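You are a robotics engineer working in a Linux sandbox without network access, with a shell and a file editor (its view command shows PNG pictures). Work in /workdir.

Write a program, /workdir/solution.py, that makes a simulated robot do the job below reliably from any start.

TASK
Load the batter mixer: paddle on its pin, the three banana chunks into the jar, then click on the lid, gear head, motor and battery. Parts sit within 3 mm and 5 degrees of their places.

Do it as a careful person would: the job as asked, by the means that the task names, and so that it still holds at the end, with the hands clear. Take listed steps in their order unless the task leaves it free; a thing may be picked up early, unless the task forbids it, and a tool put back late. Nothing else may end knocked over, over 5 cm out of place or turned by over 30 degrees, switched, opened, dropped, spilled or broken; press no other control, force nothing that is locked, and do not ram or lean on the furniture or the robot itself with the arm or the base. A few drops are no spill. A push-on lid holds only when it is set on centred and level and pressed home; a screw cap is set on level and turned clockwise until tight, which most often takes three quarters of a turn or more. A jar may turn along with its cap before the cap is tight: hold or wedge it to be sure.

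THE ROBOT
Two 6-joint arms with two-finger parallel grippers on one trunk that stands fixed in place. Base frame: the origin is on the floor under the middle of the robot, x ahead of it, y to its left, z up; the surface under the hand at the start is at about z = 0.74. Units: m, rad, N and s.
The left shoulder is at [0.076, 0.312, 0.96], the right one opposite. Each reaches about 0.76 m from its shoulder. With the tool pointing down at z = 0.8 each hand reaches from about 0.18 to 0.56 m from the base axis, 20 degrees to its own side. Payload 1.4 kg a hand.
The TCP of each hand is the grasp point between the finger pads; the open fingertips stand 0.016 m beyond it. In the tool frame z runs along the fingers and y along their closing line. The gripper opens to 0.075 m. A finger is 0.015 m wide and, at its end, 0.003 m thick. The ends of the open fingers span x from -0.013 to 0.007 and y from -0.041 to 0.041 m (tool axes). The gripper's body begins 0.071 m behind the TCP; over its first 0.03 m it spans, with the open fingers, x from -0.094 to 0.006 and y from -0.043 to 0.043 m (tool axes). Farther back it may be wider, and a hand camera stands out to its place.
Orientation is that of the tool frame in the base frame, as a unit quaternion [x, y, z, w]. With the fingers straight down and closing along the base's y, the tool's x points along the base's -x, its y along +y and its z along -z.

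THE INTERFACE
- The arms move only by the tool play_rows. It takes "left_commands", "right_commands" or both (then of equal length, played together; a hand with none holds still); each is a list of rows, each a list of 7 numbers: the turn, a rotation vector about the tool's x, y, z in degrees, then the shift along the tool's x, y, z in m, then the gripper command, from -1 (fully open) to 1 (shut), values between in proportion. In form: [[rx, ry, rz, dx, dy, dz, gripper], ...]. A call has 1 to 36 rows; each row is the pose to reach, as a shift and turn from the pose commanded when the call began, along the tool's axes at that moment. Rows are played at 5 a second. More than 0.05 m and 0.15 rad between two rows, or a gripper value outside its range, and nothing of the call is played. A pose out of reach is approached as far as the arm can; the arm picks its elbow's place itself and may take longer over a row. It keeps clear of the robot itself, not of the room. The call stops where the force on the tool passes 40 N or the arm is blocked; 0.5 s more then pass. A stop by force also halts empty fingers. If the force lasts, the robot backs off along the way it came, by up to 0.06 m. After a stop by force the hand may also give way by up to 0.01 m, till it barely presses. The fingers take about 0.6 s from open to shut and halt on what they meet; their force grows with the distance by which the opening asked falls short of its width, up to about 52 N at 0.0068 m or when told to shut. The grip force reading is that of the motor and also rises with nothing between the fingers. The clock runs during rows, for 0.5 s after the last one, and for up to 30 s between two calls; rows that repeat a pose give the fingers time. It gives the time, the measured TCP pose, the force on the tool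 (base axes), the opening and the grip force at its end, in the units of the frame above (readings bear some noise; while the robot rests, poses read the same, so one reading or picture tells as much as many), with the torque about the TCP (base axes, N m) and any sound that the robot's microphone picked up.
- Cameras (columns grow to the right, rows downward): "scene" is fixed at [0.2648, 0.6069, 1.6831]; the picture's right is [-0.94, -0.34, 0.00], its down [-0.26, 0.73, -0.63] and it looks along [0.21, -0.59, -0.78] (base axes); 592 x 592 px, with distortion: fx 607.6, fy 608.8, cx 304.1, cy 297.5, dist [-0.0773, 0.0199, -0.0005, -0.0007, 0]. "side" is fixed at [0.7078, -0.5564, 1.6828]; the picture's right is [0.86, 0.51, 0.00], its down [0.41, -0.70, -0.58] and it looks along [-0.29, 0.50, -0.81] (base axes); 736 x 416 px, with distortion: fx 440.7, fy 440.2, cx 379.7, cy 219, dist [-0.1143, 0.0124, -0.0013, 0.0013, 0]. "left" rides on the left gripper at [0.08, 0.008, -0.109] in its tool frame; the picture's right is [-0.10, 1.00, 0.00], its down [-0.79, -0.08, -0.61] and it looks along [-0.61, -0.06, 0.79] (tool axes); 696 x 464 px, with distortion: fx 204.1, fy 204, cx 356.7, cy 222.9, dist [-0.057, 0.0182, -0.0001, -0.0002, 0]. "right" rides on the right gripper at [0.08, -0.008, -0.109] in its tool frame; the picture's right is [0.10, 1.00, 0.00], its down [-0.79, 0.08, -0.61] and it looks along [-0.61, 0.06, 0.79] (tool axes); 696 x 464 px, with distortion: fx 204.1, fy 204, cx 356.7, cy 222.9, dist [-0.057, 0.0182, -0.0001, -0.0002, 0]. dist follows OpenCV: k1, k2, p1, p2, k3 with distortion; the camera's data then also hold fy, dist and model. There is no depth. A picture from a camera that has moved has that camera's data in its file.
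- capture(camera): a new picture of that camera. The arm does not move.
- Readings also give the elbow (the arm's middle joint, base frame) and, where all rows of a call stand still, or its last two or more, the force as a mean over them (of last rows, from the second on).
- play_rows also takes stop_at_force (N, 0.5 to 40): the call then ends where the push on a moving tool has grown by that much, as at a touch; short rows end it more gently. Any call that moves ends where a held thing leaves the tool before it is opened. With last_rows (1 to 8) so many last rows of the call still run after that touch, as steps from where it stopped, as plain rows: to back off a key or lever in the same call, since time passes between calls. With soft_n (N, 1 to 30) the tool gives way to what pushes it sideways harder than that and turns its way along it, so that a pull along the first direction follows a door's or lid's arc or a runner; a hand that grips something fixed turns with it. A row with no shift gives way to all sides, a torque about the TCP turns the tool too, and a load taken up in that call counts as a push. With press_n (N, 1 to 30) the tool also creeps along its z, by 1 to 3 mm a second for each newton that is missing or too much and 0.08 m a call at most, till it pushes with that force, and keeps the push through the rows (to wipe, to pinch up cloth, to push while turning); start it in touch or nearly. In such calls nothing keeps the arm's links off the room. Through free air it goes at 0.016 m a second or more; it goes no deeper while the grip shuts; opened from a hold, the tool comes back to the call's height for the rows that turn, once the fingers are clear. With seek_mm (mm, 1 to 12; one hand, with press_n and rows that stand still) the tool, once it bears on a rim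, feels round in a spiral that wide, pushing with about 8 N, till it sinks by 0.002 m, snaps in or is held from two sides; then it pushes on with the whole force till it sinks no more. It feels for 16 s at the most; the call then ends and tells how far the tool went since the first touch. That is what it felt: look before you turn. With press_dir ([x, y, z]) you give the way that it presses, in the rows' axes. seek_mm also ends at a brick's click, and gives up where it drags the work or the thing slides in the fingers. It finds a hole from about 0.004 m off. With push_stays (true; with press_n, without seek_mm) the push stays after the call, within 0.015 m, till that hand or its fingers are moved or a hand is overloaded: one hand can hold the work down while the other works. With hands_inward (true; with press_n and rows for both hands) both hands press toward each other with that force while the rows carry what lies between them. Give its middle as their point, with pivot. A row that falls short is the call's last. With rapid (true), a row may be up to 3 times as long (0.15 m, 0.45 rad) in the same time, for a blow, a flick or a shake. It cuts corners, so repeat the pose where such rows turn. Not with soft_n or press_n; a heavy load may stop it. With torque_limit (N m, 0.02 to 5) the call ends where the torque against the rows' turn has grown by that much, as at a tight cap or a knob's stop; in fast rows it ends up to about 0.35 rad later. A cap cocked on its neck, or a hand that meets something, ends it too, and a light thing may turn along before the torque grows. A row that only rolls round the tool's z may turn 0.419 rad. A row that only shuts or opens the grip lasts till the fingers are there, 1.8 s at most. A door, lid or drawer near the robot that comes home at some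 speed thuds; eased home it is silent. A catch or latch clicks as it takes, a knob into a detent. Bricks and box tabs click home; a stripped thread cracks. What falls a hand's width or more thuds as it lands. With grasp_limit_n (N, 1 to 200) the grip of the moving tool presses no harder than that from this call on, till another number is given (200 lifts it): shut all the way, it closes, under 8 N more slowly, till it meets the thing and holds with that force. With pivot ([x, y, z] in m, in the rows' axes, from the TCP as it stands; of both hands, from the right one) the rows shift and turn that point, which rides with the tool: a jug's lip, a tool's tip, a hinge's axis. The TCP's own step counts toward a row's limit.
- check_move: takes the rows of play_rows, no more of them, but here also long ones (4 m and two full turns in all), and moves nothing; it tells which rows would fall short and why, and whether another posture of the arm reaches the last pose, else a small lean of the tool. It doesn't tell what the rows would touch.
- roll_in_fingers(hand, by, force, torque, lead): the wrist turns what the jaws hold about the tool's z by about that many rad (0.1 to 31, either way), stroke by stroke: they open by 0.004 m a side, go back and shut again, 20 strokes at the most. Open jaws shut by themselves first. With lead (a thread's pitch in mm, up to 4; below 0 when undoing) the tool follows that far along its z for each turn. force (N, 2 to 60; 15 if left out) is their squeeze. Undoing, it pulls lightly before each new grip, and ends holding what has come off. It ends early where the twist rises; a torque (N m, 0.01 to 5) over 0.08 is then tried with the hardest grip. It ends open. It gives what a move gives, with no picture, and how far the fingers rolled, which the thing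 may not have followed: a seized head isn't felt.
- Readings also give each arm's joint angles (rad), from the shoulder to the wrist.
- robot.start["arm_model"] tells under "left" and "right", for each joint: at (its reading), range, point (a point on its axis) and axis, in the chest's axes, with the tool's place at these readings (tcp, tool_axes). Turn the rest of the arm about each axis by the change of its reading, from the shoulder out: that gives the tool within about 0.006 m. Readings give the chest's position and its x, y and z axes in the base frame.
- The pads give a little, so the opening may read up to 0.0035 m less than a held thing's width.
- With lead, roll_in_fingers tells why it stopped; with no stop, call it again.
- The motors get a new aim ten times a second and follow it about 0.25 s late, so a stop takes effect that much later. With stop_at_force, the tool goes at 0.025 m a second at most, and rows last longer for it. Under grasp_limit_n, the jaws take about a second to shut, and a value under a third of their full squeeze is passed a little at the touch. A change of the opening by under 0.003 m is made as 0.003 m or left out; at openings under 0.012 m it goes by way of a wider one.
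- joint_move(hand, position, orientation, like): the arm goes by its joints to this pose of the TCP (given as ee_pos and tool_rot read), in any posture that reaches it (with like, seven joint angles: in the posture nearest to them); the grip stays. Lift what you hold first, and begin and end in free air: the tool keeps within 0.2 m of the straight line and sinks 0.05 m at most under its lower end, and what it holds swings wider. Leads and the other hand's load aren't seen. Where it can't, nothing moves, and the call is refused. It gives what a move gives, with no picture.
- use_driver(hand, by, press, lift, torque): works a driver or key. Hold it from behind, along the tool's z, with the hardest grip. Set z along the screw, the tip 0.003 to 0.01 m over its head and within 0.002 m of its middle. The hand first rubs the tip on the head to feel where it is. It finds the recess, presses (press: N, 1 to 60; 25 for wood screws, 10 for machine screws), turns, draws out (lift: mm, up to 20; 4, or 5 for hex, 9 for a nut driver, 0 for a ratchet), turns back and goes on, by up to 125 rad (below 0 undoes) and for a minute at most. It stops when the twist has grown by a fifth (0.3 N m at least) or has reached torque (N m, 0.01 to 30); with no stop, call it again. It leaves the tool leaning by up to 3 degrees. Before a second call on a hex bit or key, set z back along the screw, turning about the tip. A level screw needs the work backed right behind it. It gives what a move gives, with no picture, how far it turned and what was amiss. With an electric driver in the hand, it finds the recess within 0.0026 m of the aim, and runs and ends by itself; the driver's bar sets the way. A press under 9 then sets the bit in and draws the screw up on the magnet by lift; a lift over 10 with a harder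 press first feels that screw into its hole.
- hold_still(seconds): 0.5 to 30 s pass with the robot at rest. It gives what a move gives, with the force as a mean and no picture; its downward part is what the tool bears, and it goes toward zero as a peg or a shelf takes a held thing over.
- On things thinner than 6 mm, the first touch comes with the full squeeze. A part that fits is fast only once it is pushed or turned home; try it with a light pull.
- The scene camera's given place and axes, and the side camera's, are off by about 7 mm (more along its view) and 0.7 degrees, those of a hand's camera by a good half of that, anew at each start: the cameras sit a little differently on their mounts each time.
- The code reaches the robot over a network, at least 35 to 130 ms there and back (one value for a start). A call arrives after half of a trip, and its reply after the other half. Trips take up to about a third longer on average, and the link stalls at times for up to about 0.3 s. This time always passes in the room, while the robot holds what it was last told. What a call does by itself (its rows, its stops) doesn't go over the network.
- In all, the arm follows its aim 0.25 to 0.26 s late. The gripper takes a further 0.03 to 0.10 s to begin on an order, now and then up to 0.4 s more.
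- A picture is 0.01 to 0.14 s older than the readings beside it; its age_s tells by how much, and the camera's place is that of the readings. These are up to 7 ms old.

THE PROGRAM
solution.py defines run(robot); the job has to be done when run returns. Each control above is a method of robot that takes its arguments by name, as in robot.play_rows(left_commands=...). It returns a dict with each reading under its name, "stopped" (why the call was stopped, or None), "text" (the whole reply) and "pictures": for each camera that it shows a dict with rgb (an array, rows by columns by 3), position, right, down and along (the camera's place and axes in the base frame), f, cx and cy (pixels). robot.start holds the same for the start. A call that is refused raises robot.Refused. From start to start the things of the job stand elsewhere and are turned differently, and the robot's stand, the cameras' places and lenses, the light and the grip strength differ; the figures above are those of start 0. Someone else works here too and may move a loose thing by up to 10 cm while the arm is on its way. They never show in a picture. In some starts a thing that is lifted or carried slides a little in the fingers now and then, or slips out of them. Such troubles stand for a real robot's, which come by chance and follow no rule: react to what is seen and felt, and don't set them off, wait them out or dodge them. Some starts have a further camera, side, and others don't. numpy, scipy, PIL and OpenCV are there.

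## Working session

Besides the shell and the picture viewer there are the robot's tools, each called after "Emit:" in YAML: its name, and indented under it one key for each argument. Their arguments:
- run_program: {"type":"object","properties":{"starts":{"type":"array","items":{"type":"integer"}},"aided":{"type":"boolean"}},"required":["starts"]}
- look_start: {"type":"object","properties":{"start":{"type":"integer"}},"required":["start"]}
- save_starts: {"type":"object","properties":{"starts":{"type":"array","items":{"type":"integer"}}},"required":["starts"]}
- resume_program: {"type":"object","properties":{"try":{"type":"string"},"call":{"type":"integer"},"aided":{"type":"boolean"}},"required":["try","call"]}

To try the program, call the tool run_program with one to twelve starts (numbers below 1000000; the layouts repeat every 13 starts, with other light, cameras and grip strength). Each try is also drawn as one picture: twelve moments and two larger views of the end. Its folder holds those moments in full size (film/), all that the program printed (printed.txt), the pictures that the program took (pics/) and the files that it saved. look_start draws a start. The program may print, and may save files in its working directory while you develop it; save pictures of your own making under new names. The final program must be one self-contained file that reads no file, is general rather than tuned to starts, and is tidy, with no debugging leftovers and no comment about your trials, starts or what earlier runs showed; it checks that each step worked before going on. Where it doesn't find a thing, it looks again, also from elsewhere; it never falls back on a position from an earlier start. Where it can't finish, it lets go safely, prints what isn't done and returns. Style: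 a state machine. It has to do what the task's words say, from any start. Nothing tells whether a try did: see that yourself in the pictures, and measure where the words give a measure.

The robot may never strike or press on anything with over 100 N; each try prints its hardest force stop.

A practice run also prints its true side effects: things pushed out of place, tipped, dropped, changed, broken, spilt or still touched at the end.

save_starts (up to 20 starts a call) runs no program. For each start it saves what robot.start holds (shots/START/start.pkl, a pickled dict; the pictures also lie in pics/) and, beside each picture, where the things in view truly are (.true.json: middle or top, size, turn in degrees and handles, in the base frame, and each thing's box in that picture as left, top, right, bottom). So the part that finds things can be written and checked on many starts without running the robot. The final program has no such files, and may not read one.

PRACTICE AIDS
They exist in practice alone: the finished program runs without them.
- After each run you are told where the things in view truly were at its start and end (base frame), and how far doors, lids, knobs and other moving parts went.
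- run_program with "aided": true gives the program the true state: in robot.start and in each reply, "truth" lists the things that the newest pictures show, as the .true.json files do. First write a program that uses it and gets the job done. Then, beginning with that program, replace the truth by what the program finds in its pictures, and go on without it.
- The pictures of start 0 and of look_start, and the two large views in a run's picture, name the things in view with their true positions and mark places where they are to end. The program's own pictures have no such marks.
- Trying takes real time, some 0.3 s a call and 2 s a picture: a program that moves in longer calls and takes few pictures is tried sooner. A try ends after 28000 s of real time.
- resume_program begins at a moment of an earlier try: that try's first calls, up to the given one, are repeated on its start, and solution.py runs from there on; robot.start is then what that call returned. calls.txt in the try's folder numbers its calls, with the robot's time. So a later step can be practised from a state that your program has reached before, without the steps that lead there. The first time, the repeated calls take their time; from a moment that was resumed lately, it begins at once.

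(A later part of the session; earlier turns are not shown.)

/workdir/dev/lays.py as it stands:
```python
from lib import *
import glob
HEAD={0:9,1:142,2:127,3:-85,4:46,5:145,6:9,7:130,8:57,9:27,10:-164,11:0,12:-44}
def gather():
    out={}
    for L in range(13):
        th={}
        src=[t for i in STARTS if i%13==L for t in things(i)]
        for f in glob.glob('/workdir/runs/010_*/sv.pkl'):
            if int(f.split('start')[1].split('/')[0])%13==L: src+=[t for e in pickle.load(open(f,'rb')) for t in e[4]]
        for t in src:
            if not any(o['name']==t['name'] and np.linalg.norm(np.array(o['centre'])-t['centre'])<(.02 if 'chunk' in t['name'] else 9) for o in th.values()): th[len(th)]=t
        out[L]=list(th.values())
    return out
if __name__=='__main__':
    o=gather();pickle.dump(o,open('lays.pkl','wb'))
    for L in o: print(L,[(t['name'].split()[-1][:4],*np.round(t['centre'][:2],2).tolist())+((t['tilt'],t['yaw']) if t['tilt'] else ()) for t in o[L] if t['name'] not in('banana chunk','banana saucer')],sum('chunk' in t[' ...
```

```bash
cd /workdir; cat src/p3_vision.py
```

```text
# ---------------------------------------------------------------- pictures

def square(span, stride):
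    """Offsets on a square grid."""
    count = int(span / stride)
    return np.mgrid[-count:count + 1, -count:count + 1].reshape(2, -1).T * stride


class Picture:
    """One camera picture, prepared for finding edges and paints in it."""

    def __init__(self, data, frame):
        self.frame = frame
        self.focal = np.array([data["f"], data.get("fy", data["f"])])
        self.centre = np.array([data["cx"], data["cy"]])
        self.lens = np.array(data.get("dist", np.zeros(5)), float)
        rgb = np.asarray(data["rgb"], np.float32)[..., :3]
        self.size = np.array(rgb.shape[1::-1])
        self.light = cv2.GaussianBlur((rgb / 255) ** 2.2, (0, 0), 0.5)
        self.smooth = cv2.GaussianBlur(rgb, (0, 0), 0.7)
        self.paints = self.find_paints()
        gx, gy = [cv2.Sobel(self.smooth, -1, *axes) / 8 for axes in ((1, 0), (0, 1))]
        xx, xy, yy = [cv2.GaussianBlur((a * b).sum(axis=2), (0, 0), 1.0) for a, b in ((gx, gx), (gx, gy), (gy, gy))]
        self.grain = np.dstack([xx - yy, 2 * xy]) / (xx + yy + 25)[..., None]

    def find_paints(self):
        """For each paint a measure that is about 0 on the wood in view and 1 or more on that paint."""
        red, green, blue = np.log(cv2.GaussianBlur(self.smooth, (0, 0), 0.6) + 6).transpose(2, 0, 1)
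        a, b = red - green, green - blue
        wood = (a > 0.06) & (a < 0.34) & (b > 0.16) & (green > 4.1)
        if wood.sum() < 2000:
            wood = green > 0
        bright = green - np.percentile(green[wood], 70)
        ruddy, tint = a - 0.3 * np.clip(b, 0, 1), a + b + 0.45 * bright
        ruddy, tint = ruddy - np.median(ruddy[wood]), tint - np.median(tint[wood])
        maps = np.ones(a.shape + (7,), np.float32)
        maps[..., TEAL] = np.minimum((0.08 - a) / 0.22, (b + 0.1) / 0.08)
        maps[..., ORANGE] = np.minimum(ruddy / 0.09, (bright + 1.6) / 0.4)
        maps[..., DARK] = (-0.3 - bright) / 0.55
        maps[..., WHITE] = np.minimum(np.minimum(-tint / 0.18, (a + 0.22) / 0.12), (bright + 1.1) / 0.4)
        maps[..., BANANA] = np.minimum(np.minimum(-ruddy / 0.05, (a + 0.14) / 0.1), np.minimum(b - 0.04, (bright + 1.2) / 4) / 0.1)
        maps[..., BLUE] = np.minimum((0.16 - b) / 0.16, (bright + 1.3) / 0.4)
        return np.clip(maps, -0.5, 1.8)

    def project(self, points):
        """Pixels of points given in the camera's frame; what lies behind or far aside goes off the picture."""
        depth = np.maximum(points[..., 2], 0.01)
        x, y = np.clip(points[..., 0] / depth, -3, 3), np.clip(points[..., 1] / depth, -3, 3)
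        k1, k2, p1, p2, k3 = self.lens
        r2 = x * x + y * y
        bent = np.minimum(r2, 1.6 * np.sum((self.size / 2 / self.focal) ** 2))
        gain = 1 + bent * (k1 + bent * (k2 + bent * k3))
        pixels = np.stack([x * gain + 2 * p1 * x * y + p2 * (r2 + 2 * x * x),
                           y * gain + p1 * (r2 + 2 * y * y) + 2 * p2 * x * y], axis=-1) * self.focal + self.centre
        return np.where(points[..., 2:] > 0.02, pixels, -1000.0)

    def contains(self, pixels, margin=3):
        return ((pixels > margin) & (pixels < self.size - 1 - margin)).all(axis=-1)

    @staticmethod
    def sample(image, pixels, way=cv2.INTER_LINEAR):
        return cv2.remap(image, pixels.astype(np.float32), None, way, borderMode=cv2.BORDER_REPLICATE)

    def paint_at(self, pixels, paints):
        index = np.clip(np.round(pixels).astype(int), 0, self.size - 1)
        return self.paints[index[..., 1], index[..., 0], paints]

    def paint_fit(self, pixels, normals, paints):
        """Near 1 where the right paint lies just inside an edge and ends there."""
        inside, outside = self.paint_at(pixels - 2 * normals, paints), self.paint_at(pixels + 2 * normals, paints)
        return np.where(paints == ANY, 0.8, np.clip(0.5 + 1.5 * (inside - outside), 0, 1) * np.clip(0.45 + inside, 0.1, 1))

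    def match(self, places, normals, paints):
        """For each row of places that an outline's points may have, how well the picture agrees."""
        facing = np.column_stack([normals[:, 0] ** 2 - normals[:, 1] ** 2, 2 * normals[:, 0] * normals[:, 1]])
        edge = np.maximum((self.sample(self.grain, places) * facing).sum(axis=2), -0.2)
        return (edge * (0.1 + self.paint_fit(places, normals, paints)) * self.contains(places)).mean(axis=1)

    def best_shift(self, trace, reach):
        """The shift in pixels that best lays a traced outline on the picture."""
        pick, best = trace.few(120), np.zeros(2)
        for span, stride in ((reach, max(1.5, reach / 20)), (2, 1)):
            shifts = best + square(span, stride)
            scores = self.match(trace.pixels[pick] + shifts[:, None], trace.normals[pick], trace.paints[pick])
            best = shifts[np.argmax(scores * (1 - 0.15 * ((shifts / max(reach, 4)) ** 2).sum(axis=1)))]
        return best

    def find_edges(self, trace, reach):
        """For each traced point, how far out along its normal the edge lies, and how sure that is."""
        offsets = np.arange(-np.ceil(reach) - 2, np.ceil(reach) + 2.1, 0.5)
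        normals = trace.normals[:, None]
        places = trace.pixels[:, None] + offsets[:, None] * normals
        along = normals[..., ::-1] * [1, -1]
        light = sum(self.sample(self.light, places + k * along, cv2.INTER_CUBIC) for k in (-1, 0, 1))
        smooth = sum(self.sample(self.smooth, places + k * along) for k in (-1, 1)) / 2
        slope = np.linalg.norm(light[:, 4:-2] - light[:, 2:-4], axis=2)
        before, peak, after = slope[:, :-2], slope[:, 1:-1], slope[:, 2:]
        contrast = np.linalg.norm(smooth[:, 6:-2] - smooth[:, 2:-6], axis=2)
        offsets, places = offsets[4:-4], places[:, 4:-4]
        paint = 0.1 + self.paint_fit(places, normals, trace.paints[:, None])
        merit = ((peak >= before) & (peak > after)) * np.sqrt(np.clip(contrast - 4, 0, 60)) * paint
        chosen = np.arange(len(merit)), np.argmax(merit * np.exp(-0.5 * (offsets / reach / 0.8) ** 2), axis=1)
        refined = 0.25 * (before - after)[chosen] / np.minimum((before - 2 * peak + after)[chosen], -1e-9)
        sure = (merit[chosen] > 0) * np.clip((contrast[chosen] - 5) / 12, 0, 1) * np.minimum(1.25 * paint[chosen], 1)
        return offsets[chosen[1]] + np.clip(refined, -0.25, 0.25), sure


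class Trace:
    """Where a shape's edges should show in a picture, and how a shift or turn of the shape moves them."""

    def __init__(self, picture, shape, T, screens=(), spacing=2.5):
        camera = picture.frame.pose()
        eye, to_camera = camera[:3, 3], inverse(camera)
        self.scale = picture.focal[0] / max(np.linalg.norm(T[:3, 3] - eye), 0.1)
        own_eye = apply(inverse(T), eye)
        outline = shape.outline(own_eye, spacing / self.scale)
        keep = np.flatnonzero(~shape.hides(outline.points, own_eye))
        whole = max(len(keep), 1)
        points = apply(T, outline.points)
        keep = keep[picture.contains(picture.project(apply(to_camera, points[keep])), 5)]
        for screen, place in screens:
            keep = keep[~screen.hides(apply(place, points[keep]), apply(place, eye))]
        points = self.points = points[keep]
        self.share, self.paints = len(keep) / whole, outline.paints[keep]
        self.pixels = picture.project(apply(to_camera, points))
        self.motion = np.stack([picture.project(apply(to_camera, points + 1e-5 * e)) - self.pixels for e in np.eye(3)], 2) / 1e-5
        tangents = np.einsum("nij,nj->ni", self.motion, outline.tangents[keep] @ T[:3, :3].T)
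        inwards = np.einsum("nij,nj->ni", self.motion, outline.inwards[keep] @ T[:3, :3].T)
        normals = unit(tangents)[:, ::-1] * [1, -1]
        self.normals = np.where(((normals * inwards).sum(axis=1) > 0)[:, None], -normals, normals)
        pull = np.einsum("ni,nij->nj", self.normals, self.motion)
        self.rows = np.hstack([pull, np.cross(points - T[:3, 3], pull)])

    def few(self, count):
        return np.linspace(0, len(self.pixels) - 1, min(len(self.pixels), count)).astype(int)

    def usable(self):
        return len(self.pixels) >= 16 and self.share > 0.25


# ---------------------------------------------------------------- what is where

SIGHT, TRACKED = 0.52, 0.3


class Frame:
    """A pose relative to a parent frame; its six errors are a block of the world's state."""

    def __init__(self, parent, local):
        self.parent, self.local = parent, local

    def pose(self):
        return self.local if self.parent is None else self.parent.pose() @ self.local

    def lineage(self):
        return [self] + (self.parent.lineage() if self.parent else [])

    def effect(self, point):
        """Shift of a point and turn, in base axes, for each of the six errors."""
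        T = self.pose()
        effect = np.kron(np.eye(2), T[:3, :3])
        effect[:3, 3:] = np.cross(T[:3, :3].T, point - T[:3, 3]).T
        return effect

    def correct(self, start, errors):
        self.local = start @ pose(turn(errors[3:]), errors[:3])


class ToolFrame(Frame):
    """The true pose of a tool: the joints as read, plus an unknown offset on each."""

    def __init__(self, side, joints):
        super().__init__(None, np.zeros(6))
        self.side, self.joints = side, joints

    def pose(self):
        return forward(self.side, self.joints + self.local)

    def effect(self, point):
        return jacobian(self.side, self.joints + self.local, point)

    def correct(self, start, errors):
        self.local = start + errors


class Thing(Frame):
    def __init__(self, kind, local, shape=None):
        super().__init__(None, local)
        self.kind, self.shape = kind, shape or kind.shape

    def middle(self):
        return apply(self.pose(), UP * self.shape.height / 2)


class Estimate:
    """A Kalman filter over the poses of the tools, cameras and things, fed with edges."""

    def __init__(self):
        self.frames, self.covariance = [], np.zeros((0, 0))

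    def block(self, frame):
        first = 6 * self.frames.index(frame)
        return slice(first, first + 6)

    def add(self, frame):
        self.frames.append(frame)
        self.covariance = np.pad(self.covariance, (0, 6))
        return frame

    def remove(self, frame):
        for axis in (0, 1):
            self.covariance = np.delete(self.covariance, self.block(frame), axis)
        self.frames.remove(frame)

    def save(self):
        return list(self.frames), [frame.local for frame in self.frames], self.covariance.copy()

    def restore(self, saved):
        self.frames, self.covariance = list(saved[0]), saved[2].copy()
        for frame, local in zip(self.frames, saved[1]):
            frame.local = local

    def widen(self, frame, spread):
        self.covariance[self.block(frame), self.block(frame)] += np.diag(np.square(spread))

    def loosen(self, frame, shift, tilt, about=None, axes=np.eye(3)):
        """Add doubt about a frame: shifts along and turns round the given axes, about a point."""
        about = frame.pose()[:3, 3] if about is None else about
        spread = np.concatenate([np.broadcast_to(shift, 3), np.broadcast_to(tilt, 3)])
        root = np.linalg.solve(frame.effect(about), np.kron(np.eye(2), axes) * spread)
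        self.covariance[self.block(frame), self.block(frame)] += root @ root.T

    def sensitivity(self, frame, other, point):
        """How the state's errors move a frame relative to another (None: the base)."""
        matrix = np.zeros((6, len(self.covariance)))
        for sign, end in ((1, frame), (-1, other)):
            for link in end.lineage() if end else []:
                matrix[:, self.block(link)] += sign * link.effect(point)
        return matrix

    def attach(self, frame, parent):
        """Let a frame ride on another parent from now on."""
        T = frame.pose()
        change = np.eye(len(self.covariance))
        change[self.block(frame)] = np.linalg.solve(frame.effect(T[:3, 3]), self.sensitivity(frame, parent, T[:3, 3]))
        self.covariance = change @ self.covariance @ change.T
        frame.parent, frame.local = parent, T if parent is None else inverse(parent.pose()) @ T

    def fit(self, picture, frame, shape, screens=(), enough=0.5):
        """Fit a shape to a picture. Returns the share of its edges found, or None if it is not in view.

        The state takes the fit up only if that share is enough. Where a thing is only being followed,
        its white faces may show against white.
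        """
        saved, errors = self.save(), np.zeros(len(self.covariance))
        floor = np.diag(np.square([0.08 * MM] * 3 + [0.2 * DEG] * 3))
        quality = 0
        for reach in (None, 6, 4, 3, 2, 1.5, 1.5):
            T = frame.pose()
            trace = Trace(picture, shape, T, screens)
            if not trace.usable():
                self.restore(saved)
                return None if reach is None else 0
            if enough <= TRACKED:
                trace.paints[trace.paints == WHITE] = ANY
            link = self.sensitivity(frame, picture.frame, T[:3, 3])
            prior, done = link @ self.covariance @ link.T, link @ errors
            doubt = np.sqrt(np.einsum("ni,ij,nj->n", trace.rows, prior, trace.rows).max())
            if reach is None:
                offsets = trace.normals @ picture.best_shift(trace, np.clip(3 * doubt, 3, 60))
                sure, tolerance = np.full(len(offsets), min(1, 5 / len(offsets))), 1000
            else:
                reach = min(reach, 1.5 + 3 * doubt)
                offsets, sure = picture.find_edges(trace, reach)
                tolerance = 0.45 * reach
            rows = np.column_stack([trace.rows, trace.paints != ANY])
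            misfit = offsets
            for _ in range(4):
                weights = sure / (1 + (misfit / tolerance) ** 2) ** 2 / (0.25 * max(reach or 4, 2)) ** 2
                normal, drive = rows.T @ (rows * weights[:, None]), rows.T @ (weights * offsets)
                bias = normal[6, :6] / (normal[6, 6] + 0.2 ** -2)
                damping = np.linalg.inv(np.eye(6) + (normal[:6, :6] - np.outer(bias, normal[6, :6])) @ floor)
                weight = damping @ (normal[:6, :6] - np.outer(bias, normal[6, :6]))
                gain = np.linalg.inv(np.eye(6) + weight @ prior)
                pull = gain @ (damping @ (drive[:6] - bias * drive[6]) + weight @ done)
                misfit = offsets - trace.rows @ (prior @ pull - done)
            spread = self.covariance @ link.T
            errors = spread @ pull
            for each, start in zip(self.frames, saved[1]):
                each.correct(start, errors[self.block(each)])
            quality = np.mean(sure * np.exp(-0.5 * (misfit / 0.7) ** 2))
        surprise = pull @ prior @ pull
        quality /= max(1, (surprise / 25) ** 0.25)
        if quality < enough:
            self.restore(saved)
        else:
            self.covariance = self.covariance - spread @ gain @ weight @ spread.T
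            self.covariance = (self.covariance + self.covariance.T) / 2
        return quality


def within(point, radius):
    return lambda grid: np.linalg.norm(grid - point[:2], axis=-1) < radius


def resting_turns(kind, fallen):
    """Ways in which a thing may lie, as (turn, height of its patch over the surface)."""
    height, radius = kind.patch[0], kind.shape.radius
    ways = [(rz(a), height) for a in np.arange(8 if kind is PADDLE else 1) * 22.5 * DEG]
    if kind in (JAR, SAUCER):
        return ways
    if kind in (GEAR, BATTERY) or fallen:
        ways += [(rz(a) @ ry(25 * DEG), height) for a in np.arange(6) * 60 * DEG]
    if kind in (MOTOR, BATTERY) or (fallen and kind is not LID):
        ways += [(rz(a) @ ry(90 * DEG) @ rz(90 * DEG), kind.grip_radius) for a in np.arange(20) * 18 * DEG]
    if fallen and radius > kind.shape.height / 2:
        ways += [(rx(np.pi), kind.shape.height - height)]
    return ways


def propose(picture, kind, shape, screens, allowed, fallen):
    """Poses at which a kind of thing may be in a picture, the likeliest first."""
    cell = 4 * MM
    grid = np.mgrid[0.15:0.8:cell, -0.75:0.75:cell].transpose(1, 2, 0)
    level, (_, inner, outer) = BOARD_TOP - 3 * MM, kind.patch
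    radii = np.hypot(*np.mgrid[-24:25, -24:25]) * cell
    patch, round_it = (radii >= inner) & (radii <= outer), (radii > outer + 14 * MM) & (radii < outer + 30 * MM)
    kernel = patch / patch.sum() - round_it / round_it.sum()
    paint = np.clip(picture.paints[..., kind.paint], 0, 1.4)
    to_camera, eye = inverse(picture.frame.pose()), picture.frame.pose()[:3, 3]
    ways, found = resting_turns(kind, fallen), []

    def slide(T):
        score = 0
        for span, coarse in ((24 * MM + outer / 2, 2.4), (6 * MM, 1.2)):
            trace = Trace(picture, shape, T, screens, spacing=3)
            if len(trace.pixels) < 12:
                return 0, T
            pick = trace.few(70)
            shifts = np.pad(square(span, max(coarse / trace.scale, span / 18)), ((0, 0), (0, 1)))
            places = picture.project(apply(to_camera, trace.points[pick] + shifts[:, None]))
            scores = picture.match(places, trace.normals[pick], trace.paints[pick])
            T, score = shifted(T, shifts[np.argmax(scores)]), scores.max()
            if score < 0.2:
                break
        return (score - 0.2) * np.sqrt(len(trace.pixels)), T

    for height in sorted({height for _, height in ways}):
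        places = np.dstack([grid, np.full(grid.shape[:2], level + height)])
        pixels = picture.project(apply(to_camera, places))
        response = cv2.filter2D(picture.sample(paint, pixels), -1, kernel) * (picture.contains(pixels) & allowed(grid))
        peaks = (response >= cv2.dilate(response, np.ones((11, 11)))) & (response > 0.08)
        seeds = places[peaks][np.argsort(-response[peaks])]
        for screen, place in screens:
            seeds = seeds[~screen.hides(apply(place, seeds + UP * 0.01), apply(place, eye))]
        turns = [R for R, each in ways if each == height]
        for seed in seeds[:4 if kind.paint in (TEAL, ORANGE) else 12]:
            tried = [slide(pose(R, seed - R[:, 2] * kind.patch[0])) for R in turns]
            found += sorted(tried, key=lambda each: -each[0])[:4]
    found = [T for score, T in sorted(found, key=lambda each: -each[0]) if score > 0 and allowed(T[:2, 3])]
    return [T for i, T in enumerate(found) if not any(abs((T - other) * [0.02, 0.02, 0.02, 1]).max() < 0.003 for other in found[:i])]


class Scene(Estimate):
    """The two tools with their cameras, the board, and the things found so far."""

    def __init__(self, joints):
        super().__init__()
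        self.tools = {side: self.add(ToolFrame(side, joints[side])) for side in SIDES}
        self.cameras = {side: self.add(Frame(self.tools[side], camera_mount(side))) for side in SIDES}
        self.widths = dict.fromkeys(SIDES, OPENING)
        self.board, self.mixer = None, JAR.shape
        for side in SIDES:
            self.widen(self.tools[side], np.array([1, 1.2, 1.2, 1.8, 1.5, 1.8]) * DEG)
            self.loosen(self.cameras[side], 2.5 * MM, 0.45 * DEG)

    def things(self, kind=None):
        return [frame for frame in self.frames if isinstance(frame, Thing) and kind in (None, frame.kind)]

    def one(self, kind):
        return next(iter(self.things(kind)), None)

    def shape_of(self, kind):
        return self.mixer if kind is JAR else kind.shape

    def join(self, part):
        """Make a fitted part a piece of the jar's shape; of the paddle only the shaft, as it is free to turn."""
        self.remove(part)
        shape = part.shape.first if part.kind is PADDLE else part.shape
        self.mixer = self.one(JAR).shape = Joined(self.mixer, shape, pose(p=UP * part.kind.seat))

    def move(self, side, joints, width):
        """Take up new joint readings; play in the gears and sag make the offsets less certain."""
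        tool = self.tools[side]
        travel = abs(joints - tool.joints)
        self.widen(tool, np.minimum(0.5 * travel, 0.15 * DEG) + np.sqrt(travel.max()) * 0.4 * DEG)
        tool.joints, self.widths[side] = joints, width

    def arm_blocks(self, side):
        return arm_blocks(side, self.tools[side].joints + self.tools[side].local, self.widths[side])

    def screens(self, picture, but=None):
        """All that may stand between a camera and a thing."""
        screens = [(thing.shape, thing.pose()) for thing in self.things() if thing is not but and thing.kind is not SAUCER]
        for side in SIDES:
            screens += self.arm_blocks(side)[:6 if picture.frame is self.cameras[side] else None]
        return [(shape, inverse(T)) for shape, T in screens]

    def align_camera(self, picture, side):
        return self.fit(picture, self.tools[side], finger_edges(self.widths[side]), enough=0.6)

    def refit(self, picture, thing, enough=None):
        """Fit a known thing to a picture. Returns how well it shows: 0 if not well enough, None if it is out of view."""
        enough = enough or thing.kind.enough
        quality = self.fit(picture, thing, thing.shape, self.screens(picture, thing), enough)
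        return quality and quality * (quality >= enough)

    def over_board(self, point):
        """How far a point lies inside the board's outline; below zero outside."""
        return 1 if self.board is None else (BOARD_SIZE - abs(apply(inverse(self.board), point)[:2])).min()

    def set_down(self, kind, T):
        """Add a thing near a pose, resting on the surface there."""
        thing = self.add(Thing(kind, T, self.shape_of(kind)))
        inside, slope = self.over_board(thing.middle()), angle_between(T[:3, 2], UP)
        leans = 10 * DEG < slope < 70 * DEG
        level = BOARD_TOP if inside > 0 else TABLE_TOP
        level += 5 * MM * (kind is CHUNK and inside > 0)
        doubt = 7 * MM if leans or abs(inside) < 20 * MM else 3 * MM if kind is CHUNK else 0.7 * MM
        thing.local = lifted(T, level - apply(T, kind.shape.skin)[:, 2].min())
        tilt = 12 * DEG if leans else 0.5 * DEG if slope < 10 * DEG and kind is not CHUNK else 1.5 * DEG
        self.loosen(thing, [15 * MM, 15 * MM, doubt], [tilt, tilt, 12 * DEG], thing.middle())
        return thing

    def find(self, pictures, kind, allowed, fallen=False, guesses=()):
        """Search pictures for one more thing of a kind, and add the likeliest."""
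        others = [thing for thing in self.things() if thing.parent is None and thing.kind not in (SAUCER, PEG)]
        saved, fits, shape = self.save(), [], self.shape_of(kind)
        for picture in pictures:
            screens, eye = self.screens(picture), picture.frame.pose()[:2, 3]

            def vacant(grid):
                free = allowed(grid) & (np.linalg.norm(grid - eye, axis=-1) < SIGHT)
                for other in others:
                    size = min(other.shape.radius, other.kind.patch[2] + 5 * MM)
                    free = free & (np.linalg.norm(grid - other.middle()[:2], axis=-1) > size + 0.5 * kind.patch[2])
                return free

            places = [*guesses, *propose(picture, kind, shape, screens, vacant, fallen)[:8]]
            places += [T @ pose(rx(np.pi), UP * 2 * kind.patch[0]) for T in places[:3] if abs(T[2, 2]) < 0.2]
            for rank, T in enumerate(places):
                thing = self.set_down(kind, T)
                quality = self.fit(picture, thing, shape, screens, kind.enough) or 0
                if quality >= kind.enough:
                    evidence = (quality - 0.3) * len(Trace(picture, shape, thing.pose(), screens).pixels)
                    fits.append((evidence * (1.15 if rank < len(guesses) else 1.05 if T[2, 2] > 0.99 else 1), self.save()))
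                self.restore(saved)
        if not fits:
            return None
        self.restore(max(fits, key=lambda each: each[0])[1])
        return self.frames[-1]

    def find_again(self, pictures, thing, fallen=False):
        """Look for a thing anew where it was, then round there. What is found takes its place; else all stays as it is."""
        saved, T, middle = self.save(), thing.pose(), thing.middle()
        self.remove(thing)
        found = (self.find(pictures, thing.kind, within(middle, 30 * MM), fallen, [T])
                 or self.find(pictures, thing.kind, within(middle, 130 * MM), fallen))
        if not found:
            self.restore(saved)
        return found

    def find_board(self, pictures):
        """Find the board as the rectangle that is lighter than the table round it."""
        flanks = np.array([(x * BOARD_SIZE[0], y, 0, x, 0, 0) for x in (1, -1) for y in np.linspace(-0.3, 0.3, 40)])
        ends = np.array([(x, y * BOARD_SIZE[1], 0, 0, y, 0) for y in (1, -1) for x in np.linspace(-0.09, 0.09, 20)])
        views = [(inverse(picture.frame.pose()), picture) for picture in pictures]

        def score(edge, x, y, heading):
            probes = np.array([-6, -14, -24, 6, 14, 24])[:, None, None] * MM
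            points, total = apply(pose(rz(heading), (x, y, BOARD_TOP)), edge[:, :3] + probes * edge[:, 3:]), 0
            for to_camera, picture in views:
                pixels = picture.project(apply(to_camera, points))
                light = np.log(picture.sample(picture.smooth, pixels)[..., 1] + 6)
                wood = (picture.paint_at(pixels[:3], WHITE) < 0.6) & picture.contains(pixels).all(axis=0)
                total += (np.tanh((light[:3] - light[3:]) / 0.25) * wood * (light[3:] > light[:3] - 1)).sum()
            return total

        best = np.array([0.53, 0.0, 0.0])
        for edge, spans in ((flanks, (0.12, 0, 0.1)), (ends, (0, 0.22, 0)), (flanks, (0.012, 0, 0.012)), (ends, (0, 0.012, 0))):
            grid = [np.linspace(-span, span, 31 if span > 0.05 else 9) if span else [0] for span in spans]
            best = max((best + each for each in itertools.product(*grid)), key=lambda each: score(edge, *each))
        self.board = pose(rz(best[2]), (*best[:2], BOARD_TOP))
```

```bash
cd /workdir; cat dev/debug.py dev/mk.sh dev/t7.py dev/sub.py; ls dev runs | head -150
```

```text
# ======== debug
import pickle, time, os, sys, traceback
np.set_printoptions(precision=1, suppress=True, linewidth=170)
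KINDS={k.name:k for k in (JAR,SAUCER,PADDLE,CHUNK,LID,GEAR,MOTOR,BATTERY,PEG)}
TRUE={'mixer jar':JAR,'mixing paddle':PADDLE,'banana chunk':CHUNK,'splash lid':LID,'gear head':GEAR,'motor unit':MOTOR,'battery pack':BATTERY,'banana saucer':SAUCER}
class Dbg: calls=[];n=0;pics=[];job=None;log=None;truth=[];t0=time.time();quiet=0;t=0;state=''
def depth(m): return 1+depth(m.first) if isinstance(m,Joined) else 0
def dump_scene(S):
    return dict(frames=[(type(f).__name__,getattr(f,'side',None) or (f.kind.name if isinstance(f,Thing) else None),S.frames.index(f.parent) if f.parent in S.frames else None,f.local.copy(),getattr(f,'joints',None),{k:v for k,v in vars(f).items() if isinstance(v,(int,float,bool))}) for f in S.frames],cov=S.covariance.copy(),widths=dict(S.widths),board=S.board,depth=depth(S.mixer))
def load_scene(d,S=None):
    S=S or Scene(PARKED);del S.frames[4:]
    for i,(tp,name,par,local,joints,more) in enumerate(d['frames']):
        if i>=4: S.frames.append(Thing(KINDS[name],local))
        S.frames[i].local=local;vars(S.frames[i]).update(more)
        if joints is not None: S.frames[i].joints=joints
    for f,e in zip(S.frames,d['frames']): f.parent=None if e[2] is None else S.frames[e[2]]
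    S.mixer=JAR.shape
    for k in (PADDLE,LID,GEAR,MOTOR,BATTERY)[:d.get('depth',0)]: S.mixer=Joined(S.mixer,k.shape.first if k is PADDLE else k.shape,pose(p=UP*k.seat))
    if S.one(JAR): S.one(JAR).shape=S.mixer
    S.covariance=d['cov'].copy();S.widths=dict(d['widths']);S.board=d['board'];return S
def L(*a):
    if Dbg.log: print(*a,file=Dbg.log,flush=True)
def wrap(cls,name,after):
    f=getattr(cls,name)
    def g(self,*a,**k):
        r=f(self,*a,**k);after(self,r,*a,**k);return r
    setattr(cls,name,g)
def held_note():
    j=Dbg.job
    if j and j.thing and j.jar and j.thing in j.scene.frames and j.thing.kind is not CHUNK and j.thing.parent is not None:
        o=(inverse(j.seat())@j.thing.pose())[:3,3];t=j.offset()[2]
        if np.hypot(*o[:2])<.03: return f'off {np.array2string(j.jar.pose()[:3,:3]@o*1000,precision=2)} tilt {t/DEG:.1f}'
    return ''
def close_pics(S):
    for e in Dbg.pics[-4:]: e.setdefault('after',dump_scene(S))
_call=Body.call
def call(self,control,**k):
    close_pics(self.scene) if control!='capture' else 0;Dbg.n+=1;r=_call(self,control,**k);Dbg.t=r['time'];Dbg.last=r;Dbg.calls.append(dict(n=Dbg.n,state=Dbg.state,k=k,r={a:b for a,b in r.items() if a not in('pictures','truth')},q={s:self.scene.tools[s].joints.copy() for s in SIDES},off={s:self.scene.tools[s].local.copy() for s in SIDES},before={s:self.arms[s].aim for s in SIDES},weight={s:self.arms[s].weight for s in SIDES}))
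    if control=='capture': return r
    h=k.get('hand') or [s for s in SIDES if s+'_commands' in k][0] if control!='hold_still' else 'left'
    extra=[l for l in r['text'].split('\n') if not l.startswith(('left_','right_','time','chest','truth','left joints','right joints'))]
    if Dbg.state in VERBOSE or extra: L(f"   #{Dbg.n} {h[0]} n{len(k.get(h+'_commands',()))} F{np.array(r[h+'_force'])} w{r[h+'_grip_width']*1000:.1f} g{r[h+'_grip_force']}",held_note(),' | '.join(extra)[:200])
    return r
Body.call=call
def picture(self,side):
    Dbg.n+=1;r=self.robot.capture(camera=side);d=r['pictures'][side];Dbg.truth=r.get('truth') or []
    Dbg.pics.append(dict(n=Dbg.n,side=side,state=Dbg.state,pic={k:v for k,v in d.items() if k!='rgb'},png=cv2.imencode('.png',np.asarray(d['rgb']))[1],before=dump_scene(self.scene),truth=Dbg.truth))
    j=Dbg.job;tn=''
    if j.thing and j.thing.kind is not CHUNK:
        a=[t for t in Dbg.truth if TRUE.get(t['name']) is j.thing.kind];b=[t for t in Dbg.truth if t['name']=='mixer jar']
        if a and b and np.linalg.norm(np.array(a[0]['centre'][:2])-b[0]['centre'][:2])<.03: tn=f"TRUE d{(np.array(a[0]['centre'])-b[0]['centre'])[:2]*1000} foot{(a[0]['foot_top_z'][0]-b[0]['foot_top_z'][0])*1000:.0f} tilt{a[0]['tilt']} jar{b[0]['centre']}"
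    L(f'  pic{len(Dbg.pics)-1} #{Dbg.n} {side}',tn);return Picture(d,self.scene.cameras[side])
Body.picture=picture
def err(t):
    c=[x for x in Dbg.truth if TRUE.get(x['name']) is t.kind]
    if not c: return ''
    x=min(c,key=lambda x:np.linalg.norm(t.middle()-x['centre']));return f"e{(t.middle()-x['centre'])*1000} tl{angle_between(t.pose()[:3,2],UP)/DEG:.0f}/{x['tilt']}"
def on_fit(self,r,picture,frame,shape,*a,**k):
    Dbg.q=r
    if isinstance(frame,Thing): frame.q=r or 0.0
wrap(Estimate,'fit',on_fit)
wrap(Scene,'refit',lambda s,r,p,t,*a,**k: r is not None and not Dbg.quiet and (t.parent or t is Dbg.job.thing or t.kind is JAR or not r) and L(f'     {t.kind.name} {"ok" if r else "FAIL"} {Dbg.q:.2f}',err(t) if t.parent is None else '',held_note() if t is Dbg.job.thing else ''))
def on_find(s,r,p,k,*a,**kw):
    L('     find',k.name,r and f'{r.q:.2f} {err(r)}')
wrap(Scene,'find',on_find)
wrap(Scene,'find_board',lambda s,r,p:L('     board',np.round(s.board[:2,3],3).tolist(),round(np.arctan2(s.board[1,0],s.board[0,0])/DEG,1),[(t['centre'],t['yaw']) for t in Dbg.truth if 'board' in t['name']]))
def on_pick(s,r,*a):
    if r: G=r.grasp;L(f'     pick {r.side} c{r.cost:.1f} th{np.arctan2(-G[2,0],-G[2,2])/DEG:.0f} sk{np.arcsin(G[2,1])/DEG:.0f} h{G[2,3]*1000:.0f} staged={r.staged} q{solve_joints(r.side,s.thing.pose()@G)/DEG}')
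    else: L('     pick none')
wrap(Planner,'pick',on_pick)
_hold=Job.check_hold
def check_hold(self,*a):
    Dbg.quiet=1;b=self.thing.local;T=None
    try: res=_hold(self,*a)
    finally: Dbg.quiet=0
    t=self.thing;S=self.scene;sv=S.save();q=S.fit(a[0],t,t.shape,S.screens(a[0],t),9);S.restore(sv)
    L(f'     hold q{q:.2f} slid {np.linalg.norm((t.local@inverse(b))[:3,3])*1000:.1f}mm {angle_between(b[:3,2],t.local[:3,2])/DEG:.1f}deg w{self.arm.width*1000:.1f}',held_note());return res
Job.check_hold=check_hold
_settle=Arm.settle
def settle(self,goal,point,tol):
    n=Dbg.n;_settle(self,goal,point,tol);L(f'     settle {Dbg.n-n} calls',jacobian(self.side,goal,point)[:3]@(goal-self.joints)*1000,'lag',(self.aim-self.tool.joints-self.bend(self.joints,UP*self.weight))/DEG)
Arm.settle=settle
def on_contents(s,r,p):
    if getattr(Dbg,'cont',None) is not None and Dbg.job.thing not in s.scene.frames:
        c=r-Dbg.cont;c=abs(c-np.median(c));L('     contents',[round(float(np.mean(c>t)),3) for t in (.05,.1,.15,.2)],'in view',round(np.mean(r>0),2))
    Dbg.cont=r
wrap(Job,'jar_contents',on_contents)
def state(name):
    f=getattr(Job,name)
    def g(self):
        Dbg.state=name;L(f'== {name} {self.steps[0].name if self.steps else ""} #{Dbg.n} t={Dbg.t:.0f} real={time.time()-Dbg.t0:.0f}')
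        if name in SAVE_AT:
            d={k:v for k,v in vars(self).items() if k not in('body','scene','arms','thing','arm','steps','pick','survey','fallen','phantoms')}
            pickle.dump(dict(n=Dbg.n,state=name,scene=dump_scene(self.scene),vars=d,steps=[k.name for k in self.steps],fallen=[k.name for k in self.fallen],pick=self.pick and tuple(self.pick),thing=self.scene.frames.index(self.thing) if self.thing in self.scene.frames else None,arm=self.arm and self.arm.side,arms={s:{k:v for k,v in vars(a).items() if k not in('body','tool')} for s,a in self.arms.items()}),open(f'state{Dbg.n}_{name}.pkl','wb'))
        if STOP(self,name): return None
        try: return f(self)
        except Setback as e: L('  !! ',e);raise
    g.__name__=name;setattr(Job,name,g)
SAVE_AT=('choose','carry','insert','recover','stage');VERBOSE=('insert','press','release','stage');RESUME=None;STOP=lambda job,name:False
for n in 'survey choose approach grasp carry stage drop account align aim insert press regrip release recover finish give_up'.split(): state(n)
def run(robot):
    Dbg.log=open('log.txt','w');Dbg.pics=[];Dbg.calls=[];Dbg.n=0;Dbg.t0=time.time();job=Dbg.job=Job(robot)
    if RESUME:
        d=pickle.load(open(RESUME,'rb'));load_scene(d['scene'],job.scene);vars(job).update(d['vars']);job.steps=[KINDS[k] for k in d['steps']];Dbg.n=d['n'];job.fallen={KINDS[k] for k in d.get('fallen',())}
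        job.pick=d['pick'] and Pick(*d['pick']);job.thing=d['thing'] and job.scene.frames[d['thing']];job.arm=d['arm'] and job.arms[d['arm']]
        for s,v in d['arms'].items(): vars(job.arms[s]).update(v)
        job.survey=getattr(job,d['state'])
    try: job.run()
    except Exception: L(traceback.format_exc());print(traceback.format_exc()[-500:])
    finally: close_pics(job.scene);pickle.dump(Dbg.calls,open('calls.pkl','wb'));pickle.dump(Dbg.pics,open('pics.pkl','wb'));print('left to do',len(job.steps),'calls',Dbg.n,'real %.0f'%(time.time()-Dbg.t0))
#!/bin/bash
# usage: mk.sh [python lines appended]
cd /workdir; cat src/p[0-9]*.py dev/debug.py > solution.py; for a in "$@"; do echo "$a" >> solution.py; done; python3 -m py_compile solution.py
from lays import *
from multiprocessing import Pool
LY=pickle.load(open('lays.pkl','rb'));HEAD={0:7,1:142,2:127,3:-86,4:-131,5:147,6:9,7:129,8:54,9:-154,10:-163,11:-141,12:-45}
def build(L,flip=0,rng=None,jit=0):
    S=Scene(PARKED)
    for t in LY[L]:
        if 'board' in t['name']: S.board=pose(rz((t['yaw']+90)*DEG),(*t['centre'][:2],BOARD_TOP))
        k=NAMES.get(t['name'])
        if not k: continue
        T=true_pose(t)
        if k is MOTOR: R=rz((HEAD[L]+flip)*DEG)@ry(np.pi/2);T=pose(R,np.array(t['centre'])-R[:,2]*.044)
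        if t['tilt'] and k is not MOTOR:
            if t['tilt']<60: R=rz((-136 if k is GEAR else -90)*DEG)@ry(t['tilt']*DEG);T=pose(R,np.array(t['centre'])-R[:,2]*k.shape.height/2)
        S.add(Thing(k,T))
    if rng is not None:
        d=np.append(rng.normal(0,.008,2),0);S.board=shifted(S.board,d+np.append(rng.normal(0,.005,2),0))
        for t in S.things(): t.local=shifted(t.local,d+np.append(rng.normal(0,.002,2),0))
    return S
def desc(side,T):
    q=solve_joints(side,T);return f"t{angle_between(T[:3,2],-UP)/DEG:.0f} s{q[0]/DEG:.0f} e{q[2]/DEG:.0f} y{q[4]/DEG-90:.0f} r{q[5]/DEG:.0f}"
def handle(S,t,taken):
    k=t.kind;txt='';jar=S.one(JAR)
    for rounds in range(4):
        P=Planner(S,t);pk=P.pick()
        if pk is None: return txt+' NO PICK'
        cost,side,G,op,staged=pk;T=t.pose()@G;th=np.arctan2(-G[2,0],-G[2,2])/DEG
        txt+=f' | {side} c{cost:.1f} sk{np.arcsin(G[2,1])/DEG:.0f} th{th:.0f} h{G[2,3]*1000:.0f} [{desc(side,T)}] sl{Room(S,side,op,close=[t]).slack(solve_joints(side,T))*1000:.0f}'
        q0=solve_joints(side,stand_off(T));r=Room(S,side,op).route(PARKED[side],q0);txt+=f' R{r and len(r)}'
        S.tools[side].joints=solve_joints(side,T);S.attach(t,S.tools[side]);q1=solve_joints(side,lifted(T,lift_height(k)));S.tools[side].joints=q1
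        if abs(G[2,1])>.05: a=t.local[:3,2];c=t.local[:3,3]-a*(t.local[:3,3]@a);t.local=pose(turn_between(a,a*[1,0,1]),c*[1,0,1])@shifted(t.local,-c)
        P=Planner(S,t)
        if k is CHUNK: D=drop_pose(S,side,t,taken);up=.065
        else:
            D=None if staged else P.seat_pose(side);up=clear_height(k)
            if D is None: D=P.stage_pose(side);staged=True;up=lift_height(k)
        if D is None: S.attach(t,None);S.tools[side].joints=PARKED[side];return txt+' NO PLACE'
        q2=solve_joints(side,lifted(D,up));r=Room(S,side,2*k.grip_radius).route(q1,q2);txt+=f" -> {'STAGE' if staged else ''}[{desc(side,D)}] R{r and len(r)}"
        S.tools[side].joints=solve_joints(side,D)
        if staged: txt+=f" at{(t.middle()*100).round().astype(int)}{'up' if t.pose()[2,2]>.5 else 'h%.0f'%(np.arctan2(t.pose()[1,2],t.pose()[0,2])/DEG)}"
        if k is CHUNK: taken.append(apply(inverse(jar.pose()),t.middle()))
        elif not staged:
            tg=apply(t.pose(),UP*k.travel);v=vantage(S,OTHER[side],tg,[solve_joints(side,lifted(D,k.travel)),solve_joints(side,D),q2],tg-S.cameras[side].pose()[:3,3],26 if k is PADDLE else 14)
            if v is None: txt+=' NO VANT'
            else:
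                C=forward(OTHER[side],v)@camera_mount(OTHER[side]);a=(tg-C[:3,3]);b=tg-S.cameras[side].pose()[:3,3]
                S.tools[side].joints=q2;r=Room(S,OTHER[side],OPENING).route(PARKED[OTHER[side]],v);S.tools[side].joints=solve_joints(side,D)
                txt+=f' V d{np.linalg.norm(a):.2f} a{angle_between(a*[1,1,0],b*[1,1,0])/DEG:.0f} R{r and len(r)}'
        S.attach(t,None);S.tools[side].joints=PARKED[side]
        if not staged: break
    return txt
def job(L):
    S=build(L%13,180*(L//13%2),np.random.default_rng(L) if L>=26 else None);out=[];taken=[]
    for k in (PADDLE,CHUNK,CHUNK,CHUNK,LID,GEAR,MOTOR,BATTERY):
        t=min(S.things(k),key=lambda x:x.middle()[0]);t0=time.time()
        if k.name[:3] in ONLY: out.append(f'L{L%13}{"f" if L//13%2 else ""} {k.name[:5]:5} {(t.middle()[:2]*100).round().astype(int)}'+handle(S,t,taken)+f' {time.time()-t0:.0f}s')
        if k is CHUNK: S.remove(t)
        else: S.join(t)
    return out
ONLY=' '.join(sys.argv[2:]) or 'pad ban lid gea mot bat'
if __name__=='__main__':
    with Pool(2) as p:
        for o in p.imap(job,eval(sys.argv[1])): print('\n'.join(o))
def sub(f,a,b):
    f='/workdir/src/'+[x for x in __import__('os').listdir('/workdir/src') if x.startswith(f)][0]
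    s=open(f).read();assert s.count(a)==1,(f,a,s.count(a));open(f,'w').write(s.replace(a,b))
dev:
a1.py
a2.py
a3.py
a4.py
a5.py
b1.py
b2.py
b3.py
b4.py
b5.py
b6.py
b7.py
b8.py
ba.py
ba4.pkl
ba4_1.5.pkl
ba4_1.pkl
ba4_2.2.pkl
base.py
bodyhits.pkl
c1.py
c2.py
c3.py
c4.py
cal.py
cams4.pkl
cams4b.pkl
cr.py
d1.pkl
d1.py
d2.pkl
d2.py
d3.pkl
d3.py
debug.py
e1.py
e2.py
e3.py
e4.py
e5.py
e6.py
f1.py
g1.pkl
g1.py
k1.pkl
k1.py
k2.pkl
k2.py
lay.py
lays.pkl
lays.py
lib.py
m1.py
mk.sh
plot.py
probe.py
replay.py
rp.py
show.py
sub.py
surveys.pkl
sv.py
t1.py
t2.pkl
t2.py
t3.py
t4.py
t5.py
t6.py
t7.py
t8.py
t9.py
x1.py
x2.py
x3.py
x4.py
xp.py

runs:
003_start0
004_start0
005_start1
006_start1
007_start1
008_start1
009_start1
010_start111
010_start125
010_start13
010_start139
010_start153
010_start168
010_start27
010_start41
010_start55
010_start69
010_start83
010_start97
011_start0
011_start14
011_start28
011_start42
012_start0
013_start1
014_start1
015_start1
016_start1
017_start1
018_start1
019_start1
020_start1
021_start1
022_start1
023_start1
024_start1
025_start1
026_start1
027_start1
028_start1
029_start2
029_start3
029_start4
030_start2
030_start3
030_start4
030_start5
030_start6
030_start7
031_start0
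```

```bash
cd /workdir/dev; time OMP_NUM_THREADS=1 python3 t7.py "range(13)" mot bat gea 2>&1 | cut -c1-330
```

```text
L0 gear  [ 50 -39] | right c0.1 sk0 th50 h21 [t50 s-13 e130 y-2 r-2] sl4 R1 -> [t50 s33 e75 y-4 r-3] R3 V d0.22 a91 R1 2s
L0 motor [ 68 -10] | right c4.3 sk0 th130 h42 [t41 s17 e39 y-1 r14] sl2 R1 -> STAGE[t40 s58 e71 y-1 r-1] R3 at[37 21 76]h60 | left c0.3 sk-0 th60 h45 [t30 s-2 e101 y-25 r54] sl5 R1 -> [t60 s27 e96 y-5 r-3] R3 V d0.22 a85 R1 5s
L0 batte [ 50 -12] | left c0.1 sk0 th55 h21 [t55 s44 e85 y1 r1] sl4 R3 -> [t55 s27 e80 y-4 r-3] R3 V d0.22 a85 R1 2s
L1 gear  [ 49 -43] | right c0.1 sk0 th55 h21 [t55 s-18 e134 y-3 r-2] sl4 R1 -> [t55 s33 e95 y3 r2] R3 V d0.22 a113 R1 2s
L1 motor [ 59 -18] | right c2.6 sk0 th-40 h45 [t50 s21 e81 y41 r47] sl6 R1 -> STAGE[t40 s-0 e94 y-24 r33] R3 at[ 33 -21  78]up | left c0.0 sk-0 th45 h45 [t45 s63 e86 y2 r2] sl8 R1 -> [t45 s32 e75 y1 r1] R3 V d0.22 a83 R1 5s
L1 batte [ 59 -37] | right c0.1 sk0 th50 h21 [t50 s-6 e105 y4 r3] sl4 R1 -> [t50 s33 e71 y2 r2] R3 V d0.22 a83 R1 1s
L2 gear  [ 45 -27] | right c0.1 sk0 th45 h21 [t45 s5 e141 y1 r1] sl3 R1 -> [t45 s22 e89 y-1 r-1] R3 V d0.22 a86 R1 2s
L2 motor [57 10] | left c2.4 sk-0 th-45 h45 [t45 s16 e87 y-25 r-28] sl5 R1 -> STAGE[t45 s49 e93 y34 r-41] R3 at[33 16 78]up | right c0.0 sk0 th40 h45 [t40 s59 e92 y-0 r-1] sl8 R1 -> [t40 s22 e73 y-1 r-1] R3 V d0.22 a86 R1 5s
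L2 batte [ 57 -44] | right c0.1 sk0 th50 h21 [t50 s-14 e107 y4 r3] sl4 R1 -> [t50 s22 e80 y-1 r-1] R3 V d0.22 a86 R1 1s
L3 gear  [ 59 -15] | right c0.2 sk0 th50 h21 [t50 s12 e99 y-18 r-16] sl3 R1 -> [t50 s42 e72 y-4 r-4] R3 V d0.22 a91 R1 2s
L3 motor [53 -7] | right c0.7 sk-0 th60 h45 [t30 s13 e64 y-30 r100] sl5 R1 -> [t60 s42 e81 y-5 r-3] R3 V d0.22 a91 R1 3s
L3 batte [ 58 -34] | right c0.4 sk0 th60 h26 [t45 s-5 e106 y12 r42] sl4 R1 -> [t60 s42 e71 y-5 r-3] R3 V d0.22 a91 R1 1s
L4 gear  [ 44 -39] | right c0.1 sk0 th45 h21 [t45 s-15 e139 y-3 r-3] sl3 R1 -> [t45 s30 e75 y-2 r-2] R3 V d0.22 a85 R1 2s
L4 motor [ 62 -18] | right c2.4 sk-0 th-40 h45 [t50 s5 e80 y-32 r-32] sl6 R1 -> STAGE[t40 s20 e99 y24 r-33] R3 at[ 33 -30  78]up | left c0.0 sk0 th55 h45 [t55 s67 e65 y6 r4] sl8 RNone -> [t55 s32 e81 y3 r2] RNone V d0.22 a81 R1 6s
L4 batte [ 61 -37] | right c0.1 sk0 th50 h21 [t50 s-6 e99 y3 r3] sl4 R1 -> [t50 s30 e64 y-2 r-1] R3 V d0.22 a85 R1 1s
L5 gear  [ 44 -45] | right c0.4 sk0 th40 h24 [t56 s-33 e138 y-28 r5] sl3 R1 -> [t40 s36 e74 y0 r0] R3 V d0.22 a88 R1 2s
L5 motor [ 61 -13] | right c2.6 sk-0 th-40 h45 [t50 s26 e65 y41 r47] sl6 R1 -> STAGE[t40 s1 e93 y-25 r34] R3 at[ 33 -20  78]up | left c0.0 sk0 th40 h45 [t40 s62 e81 y1 r1] sl8 R1 -> [t40 s30 e77 y-3 r-4] R3 V d0.22 a88 R1 6s
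L5 batte [ 57 -39] | right c0.1 sk0 th50 h21 [t50 s-10 e112 y-2 r-2] sl4 R1 -> [t50 s36 e73 y0 r0] R3 V d0.22 a88 R1 1s
L6 gear  [ 50 -35] | right c0.1 sk0 th50 h21 [t50 s-5 e133 y4 r3] sl4 R1 -> [t50 s38 e80 y-0 r-0] R3 V d0.22 a91 R1 2s
L6 motor [66  4] | right c17.3 sk-19 th138 h47 [t57 s25 e35 y-15 r14] sl-4 R1 -> STAGE[t49 s56 e98 y12 r26] R3 at[38 15 76]h30 | left c0.2 sk-0 th65 h45 [t25 s13 e81 y-17 r40] sl5 R1 -> [t65 s29 e114 y6 r3] R3 V d0.22 a85 R1 9s
L6 batte [ 57 -35] | right c0.0 sk0 th55 h21 [t55 s-7 e116 y-5 r-3] sl4 R1 -> [t55 s38 e72 y-0 r-0] R3 V d0.22 a91 R1 2s
L7 gear  [ 49 -35] | right c0.1 sk0 th50 h21 [t50 s-8 e133 y-3 r-2] sl4 R1 -> [t50 s36 e76 y-2 r-1] R3 V d0.22 a91 R1 2s
L7 motor [59 -8] | right c3.6 sk10 th-62 h50 [t31 s26 e56 y24 r65] sl6 R1 -> STAGE[t30 s60 e87 y-6 r-31] R3 at[32 15 76]h-90 | left c0.2 sk0 th55 h45 [t35 s47 e92 y23 r-38] sl5 R1 -> [t55 s28 e97 y5 r3] R3 V d0.22 a85 R1 7s
L7 batte [ 61 -17] | right c0.4 sk0 th50 h21 [t50 s12 e96 y-2 r-2] sl4 R1 -> [t50 s36 e56 y-2 r-1] R3 V d0.22 a91 R1 1s
L8 gear  [ 44 -55] | right c0.4 sk0 th25 h24 [t16 s-39 e97 y-2 r60] sl4 R1 -> [t25 s21 e85 y1 r2] R3 V d0.26 a82 R1 2s
L8 motor [ 62 -10] | right c6.0 sk9 th133 h42 [t44 s11 e42 y-35 r-16] sl-1 R3 -> STAGE[t43 s62 e87 y1 r2] RNone at[33 20 76]h60 | left c0.3 sk0 th60 h45 [t30 s-1 e114 y-25 r55] sl5 R1 -> [t60 s46 e78 y3 r2] R3 V d0.22 a85 R1 8s
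L8 batte [ 64 -39] | right c0.1 sk0 th50 h21 [t50 s-9 e89 y1 r1] sl4 R1 -> [t50 s21 e103 y2 r2] R3 V d0.22 a91 R1 1s
L9 gear  [ 61 -42] | right c0.1 sk0 th50 h21 [t50 s-12 e97 y1 r1] sl4 R1 -> [t50 s30 e105 y-2 r-2] R3 V d0.22 a86 R1 2s
L9 motor [ 50 -16] | right c2.2 sk0 th-40 h45 [t50 s15 e126 y-8 r-7] sl6 R1 -> STAGE[t40 s31 e100 y24 r-32] R3 at[ 32 -25  78]up | left c0.0 sk-0 th45 h45 [t45 s66 e73 y4 r4] sl8 RNone -> [t45 s37 e77 y-0 r-0] RNone V d0.22 a90 R1 7s
L9 batte [ 56 -31] | right c0.1 sk0 th50 h21 [t50 s-1 e114 y1 r1] sl4 R1 -> [t50 s30 e89 y-2 r-2] R3 V d0.22 a86 R1 2s
L10 gear  [ 65 -36] | right c0.1 sk0 th50 h21 [t50 s-5 e86 y3 r2] sl4 R1 -> [t50 s36 e72 y1 r0] R3 V d0.22 a88 R1 2s
L10 motor [ 53 -16] | left c2.1 sk-0 th55 h51 [t40 s55 e34 y27 r-109] sl1 R3 -> [t55 s26 e96 y1 r1] R3 V d0.22 a88 R1 3s
L10 batte [ 53 -47] | right c2.9 sk0 th105 h21 [t13 s-21 e61 y7 r32] sl4 R1 -> STAGE[t15 s1 e133 y0 r1] R1 at[ 35 -30  76]h0 | right c0.1 sk0 th65 h21 [t25 s0 e86 y-0 r0] sl5 R1 -> [t65 s36 e81 y1 r0] R3 V d0.22 a78 R1 2s
L11 gear  [ 58 -39] | right c0.1 sk0 th50 h21 [t50 s-6 e107 y15 r13] sl4 R1 -> [t50 s19 e94 y-1 r-1] R3 V d0.22 a83 R1 1s
L11 motor [ 57 -26] | right c2.5 sk0 th-55 h45 [t35 s0 e87 y-21 r-33] sl4 R1 -> STAGE[t35 s47 e126 y-7 r-10] R3 at[33  1 76]h-120 | left c0.3 sk0 th65 h45 [t25 s61 e78 y21 r-56] sl5 R1 -> [t65 s38 e65 y-1 r-1] R3 V d0.22 a83 R1 5s
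L11 batte [ 47 -40] | right c0.1 sk0 th50 h21 [t50 s-14 e137 y2 r1] sl4 R1 -> [t50 s19 e77 y-1 r-1] R3 V d0.22 a83 R1 1s
L12 gear  [ 57 -22] | right c0.1 sk0 th50 h21 [t50 s8 e112 y-3 r-3] sl4 R1 -> [t50 s38 e68 y-4 r-4] R3 V d0.22 a87 R1 2s
L12 motor [ 60 -12] | right c3.7 sk0 th95 h44 [t21 s12 e54 y-6 r59] sl1 R1 -> STAGE[t11 s20 e133 y9 r-11] R1 at[ 32 -24  76]h30 | right c0.1 sk-0 th60 h45 [t30 s18 e93 y6 r-10] sl5 R1 -> [t60 s38 e78 y-5 r-3] R3 V d0.22 a87 R1 5s
L12 batte [ 54 -36] | right c0.3 sk0 th55 h21 [t55 s-14 e121 y-24 r-19] sl4 R1 -> [t55 s38 e59 y-5 r-3] R3 V d0.22 a87 R1 1s
real	1m0.500s
user	1m51.375s
sys	0m0.704s
```

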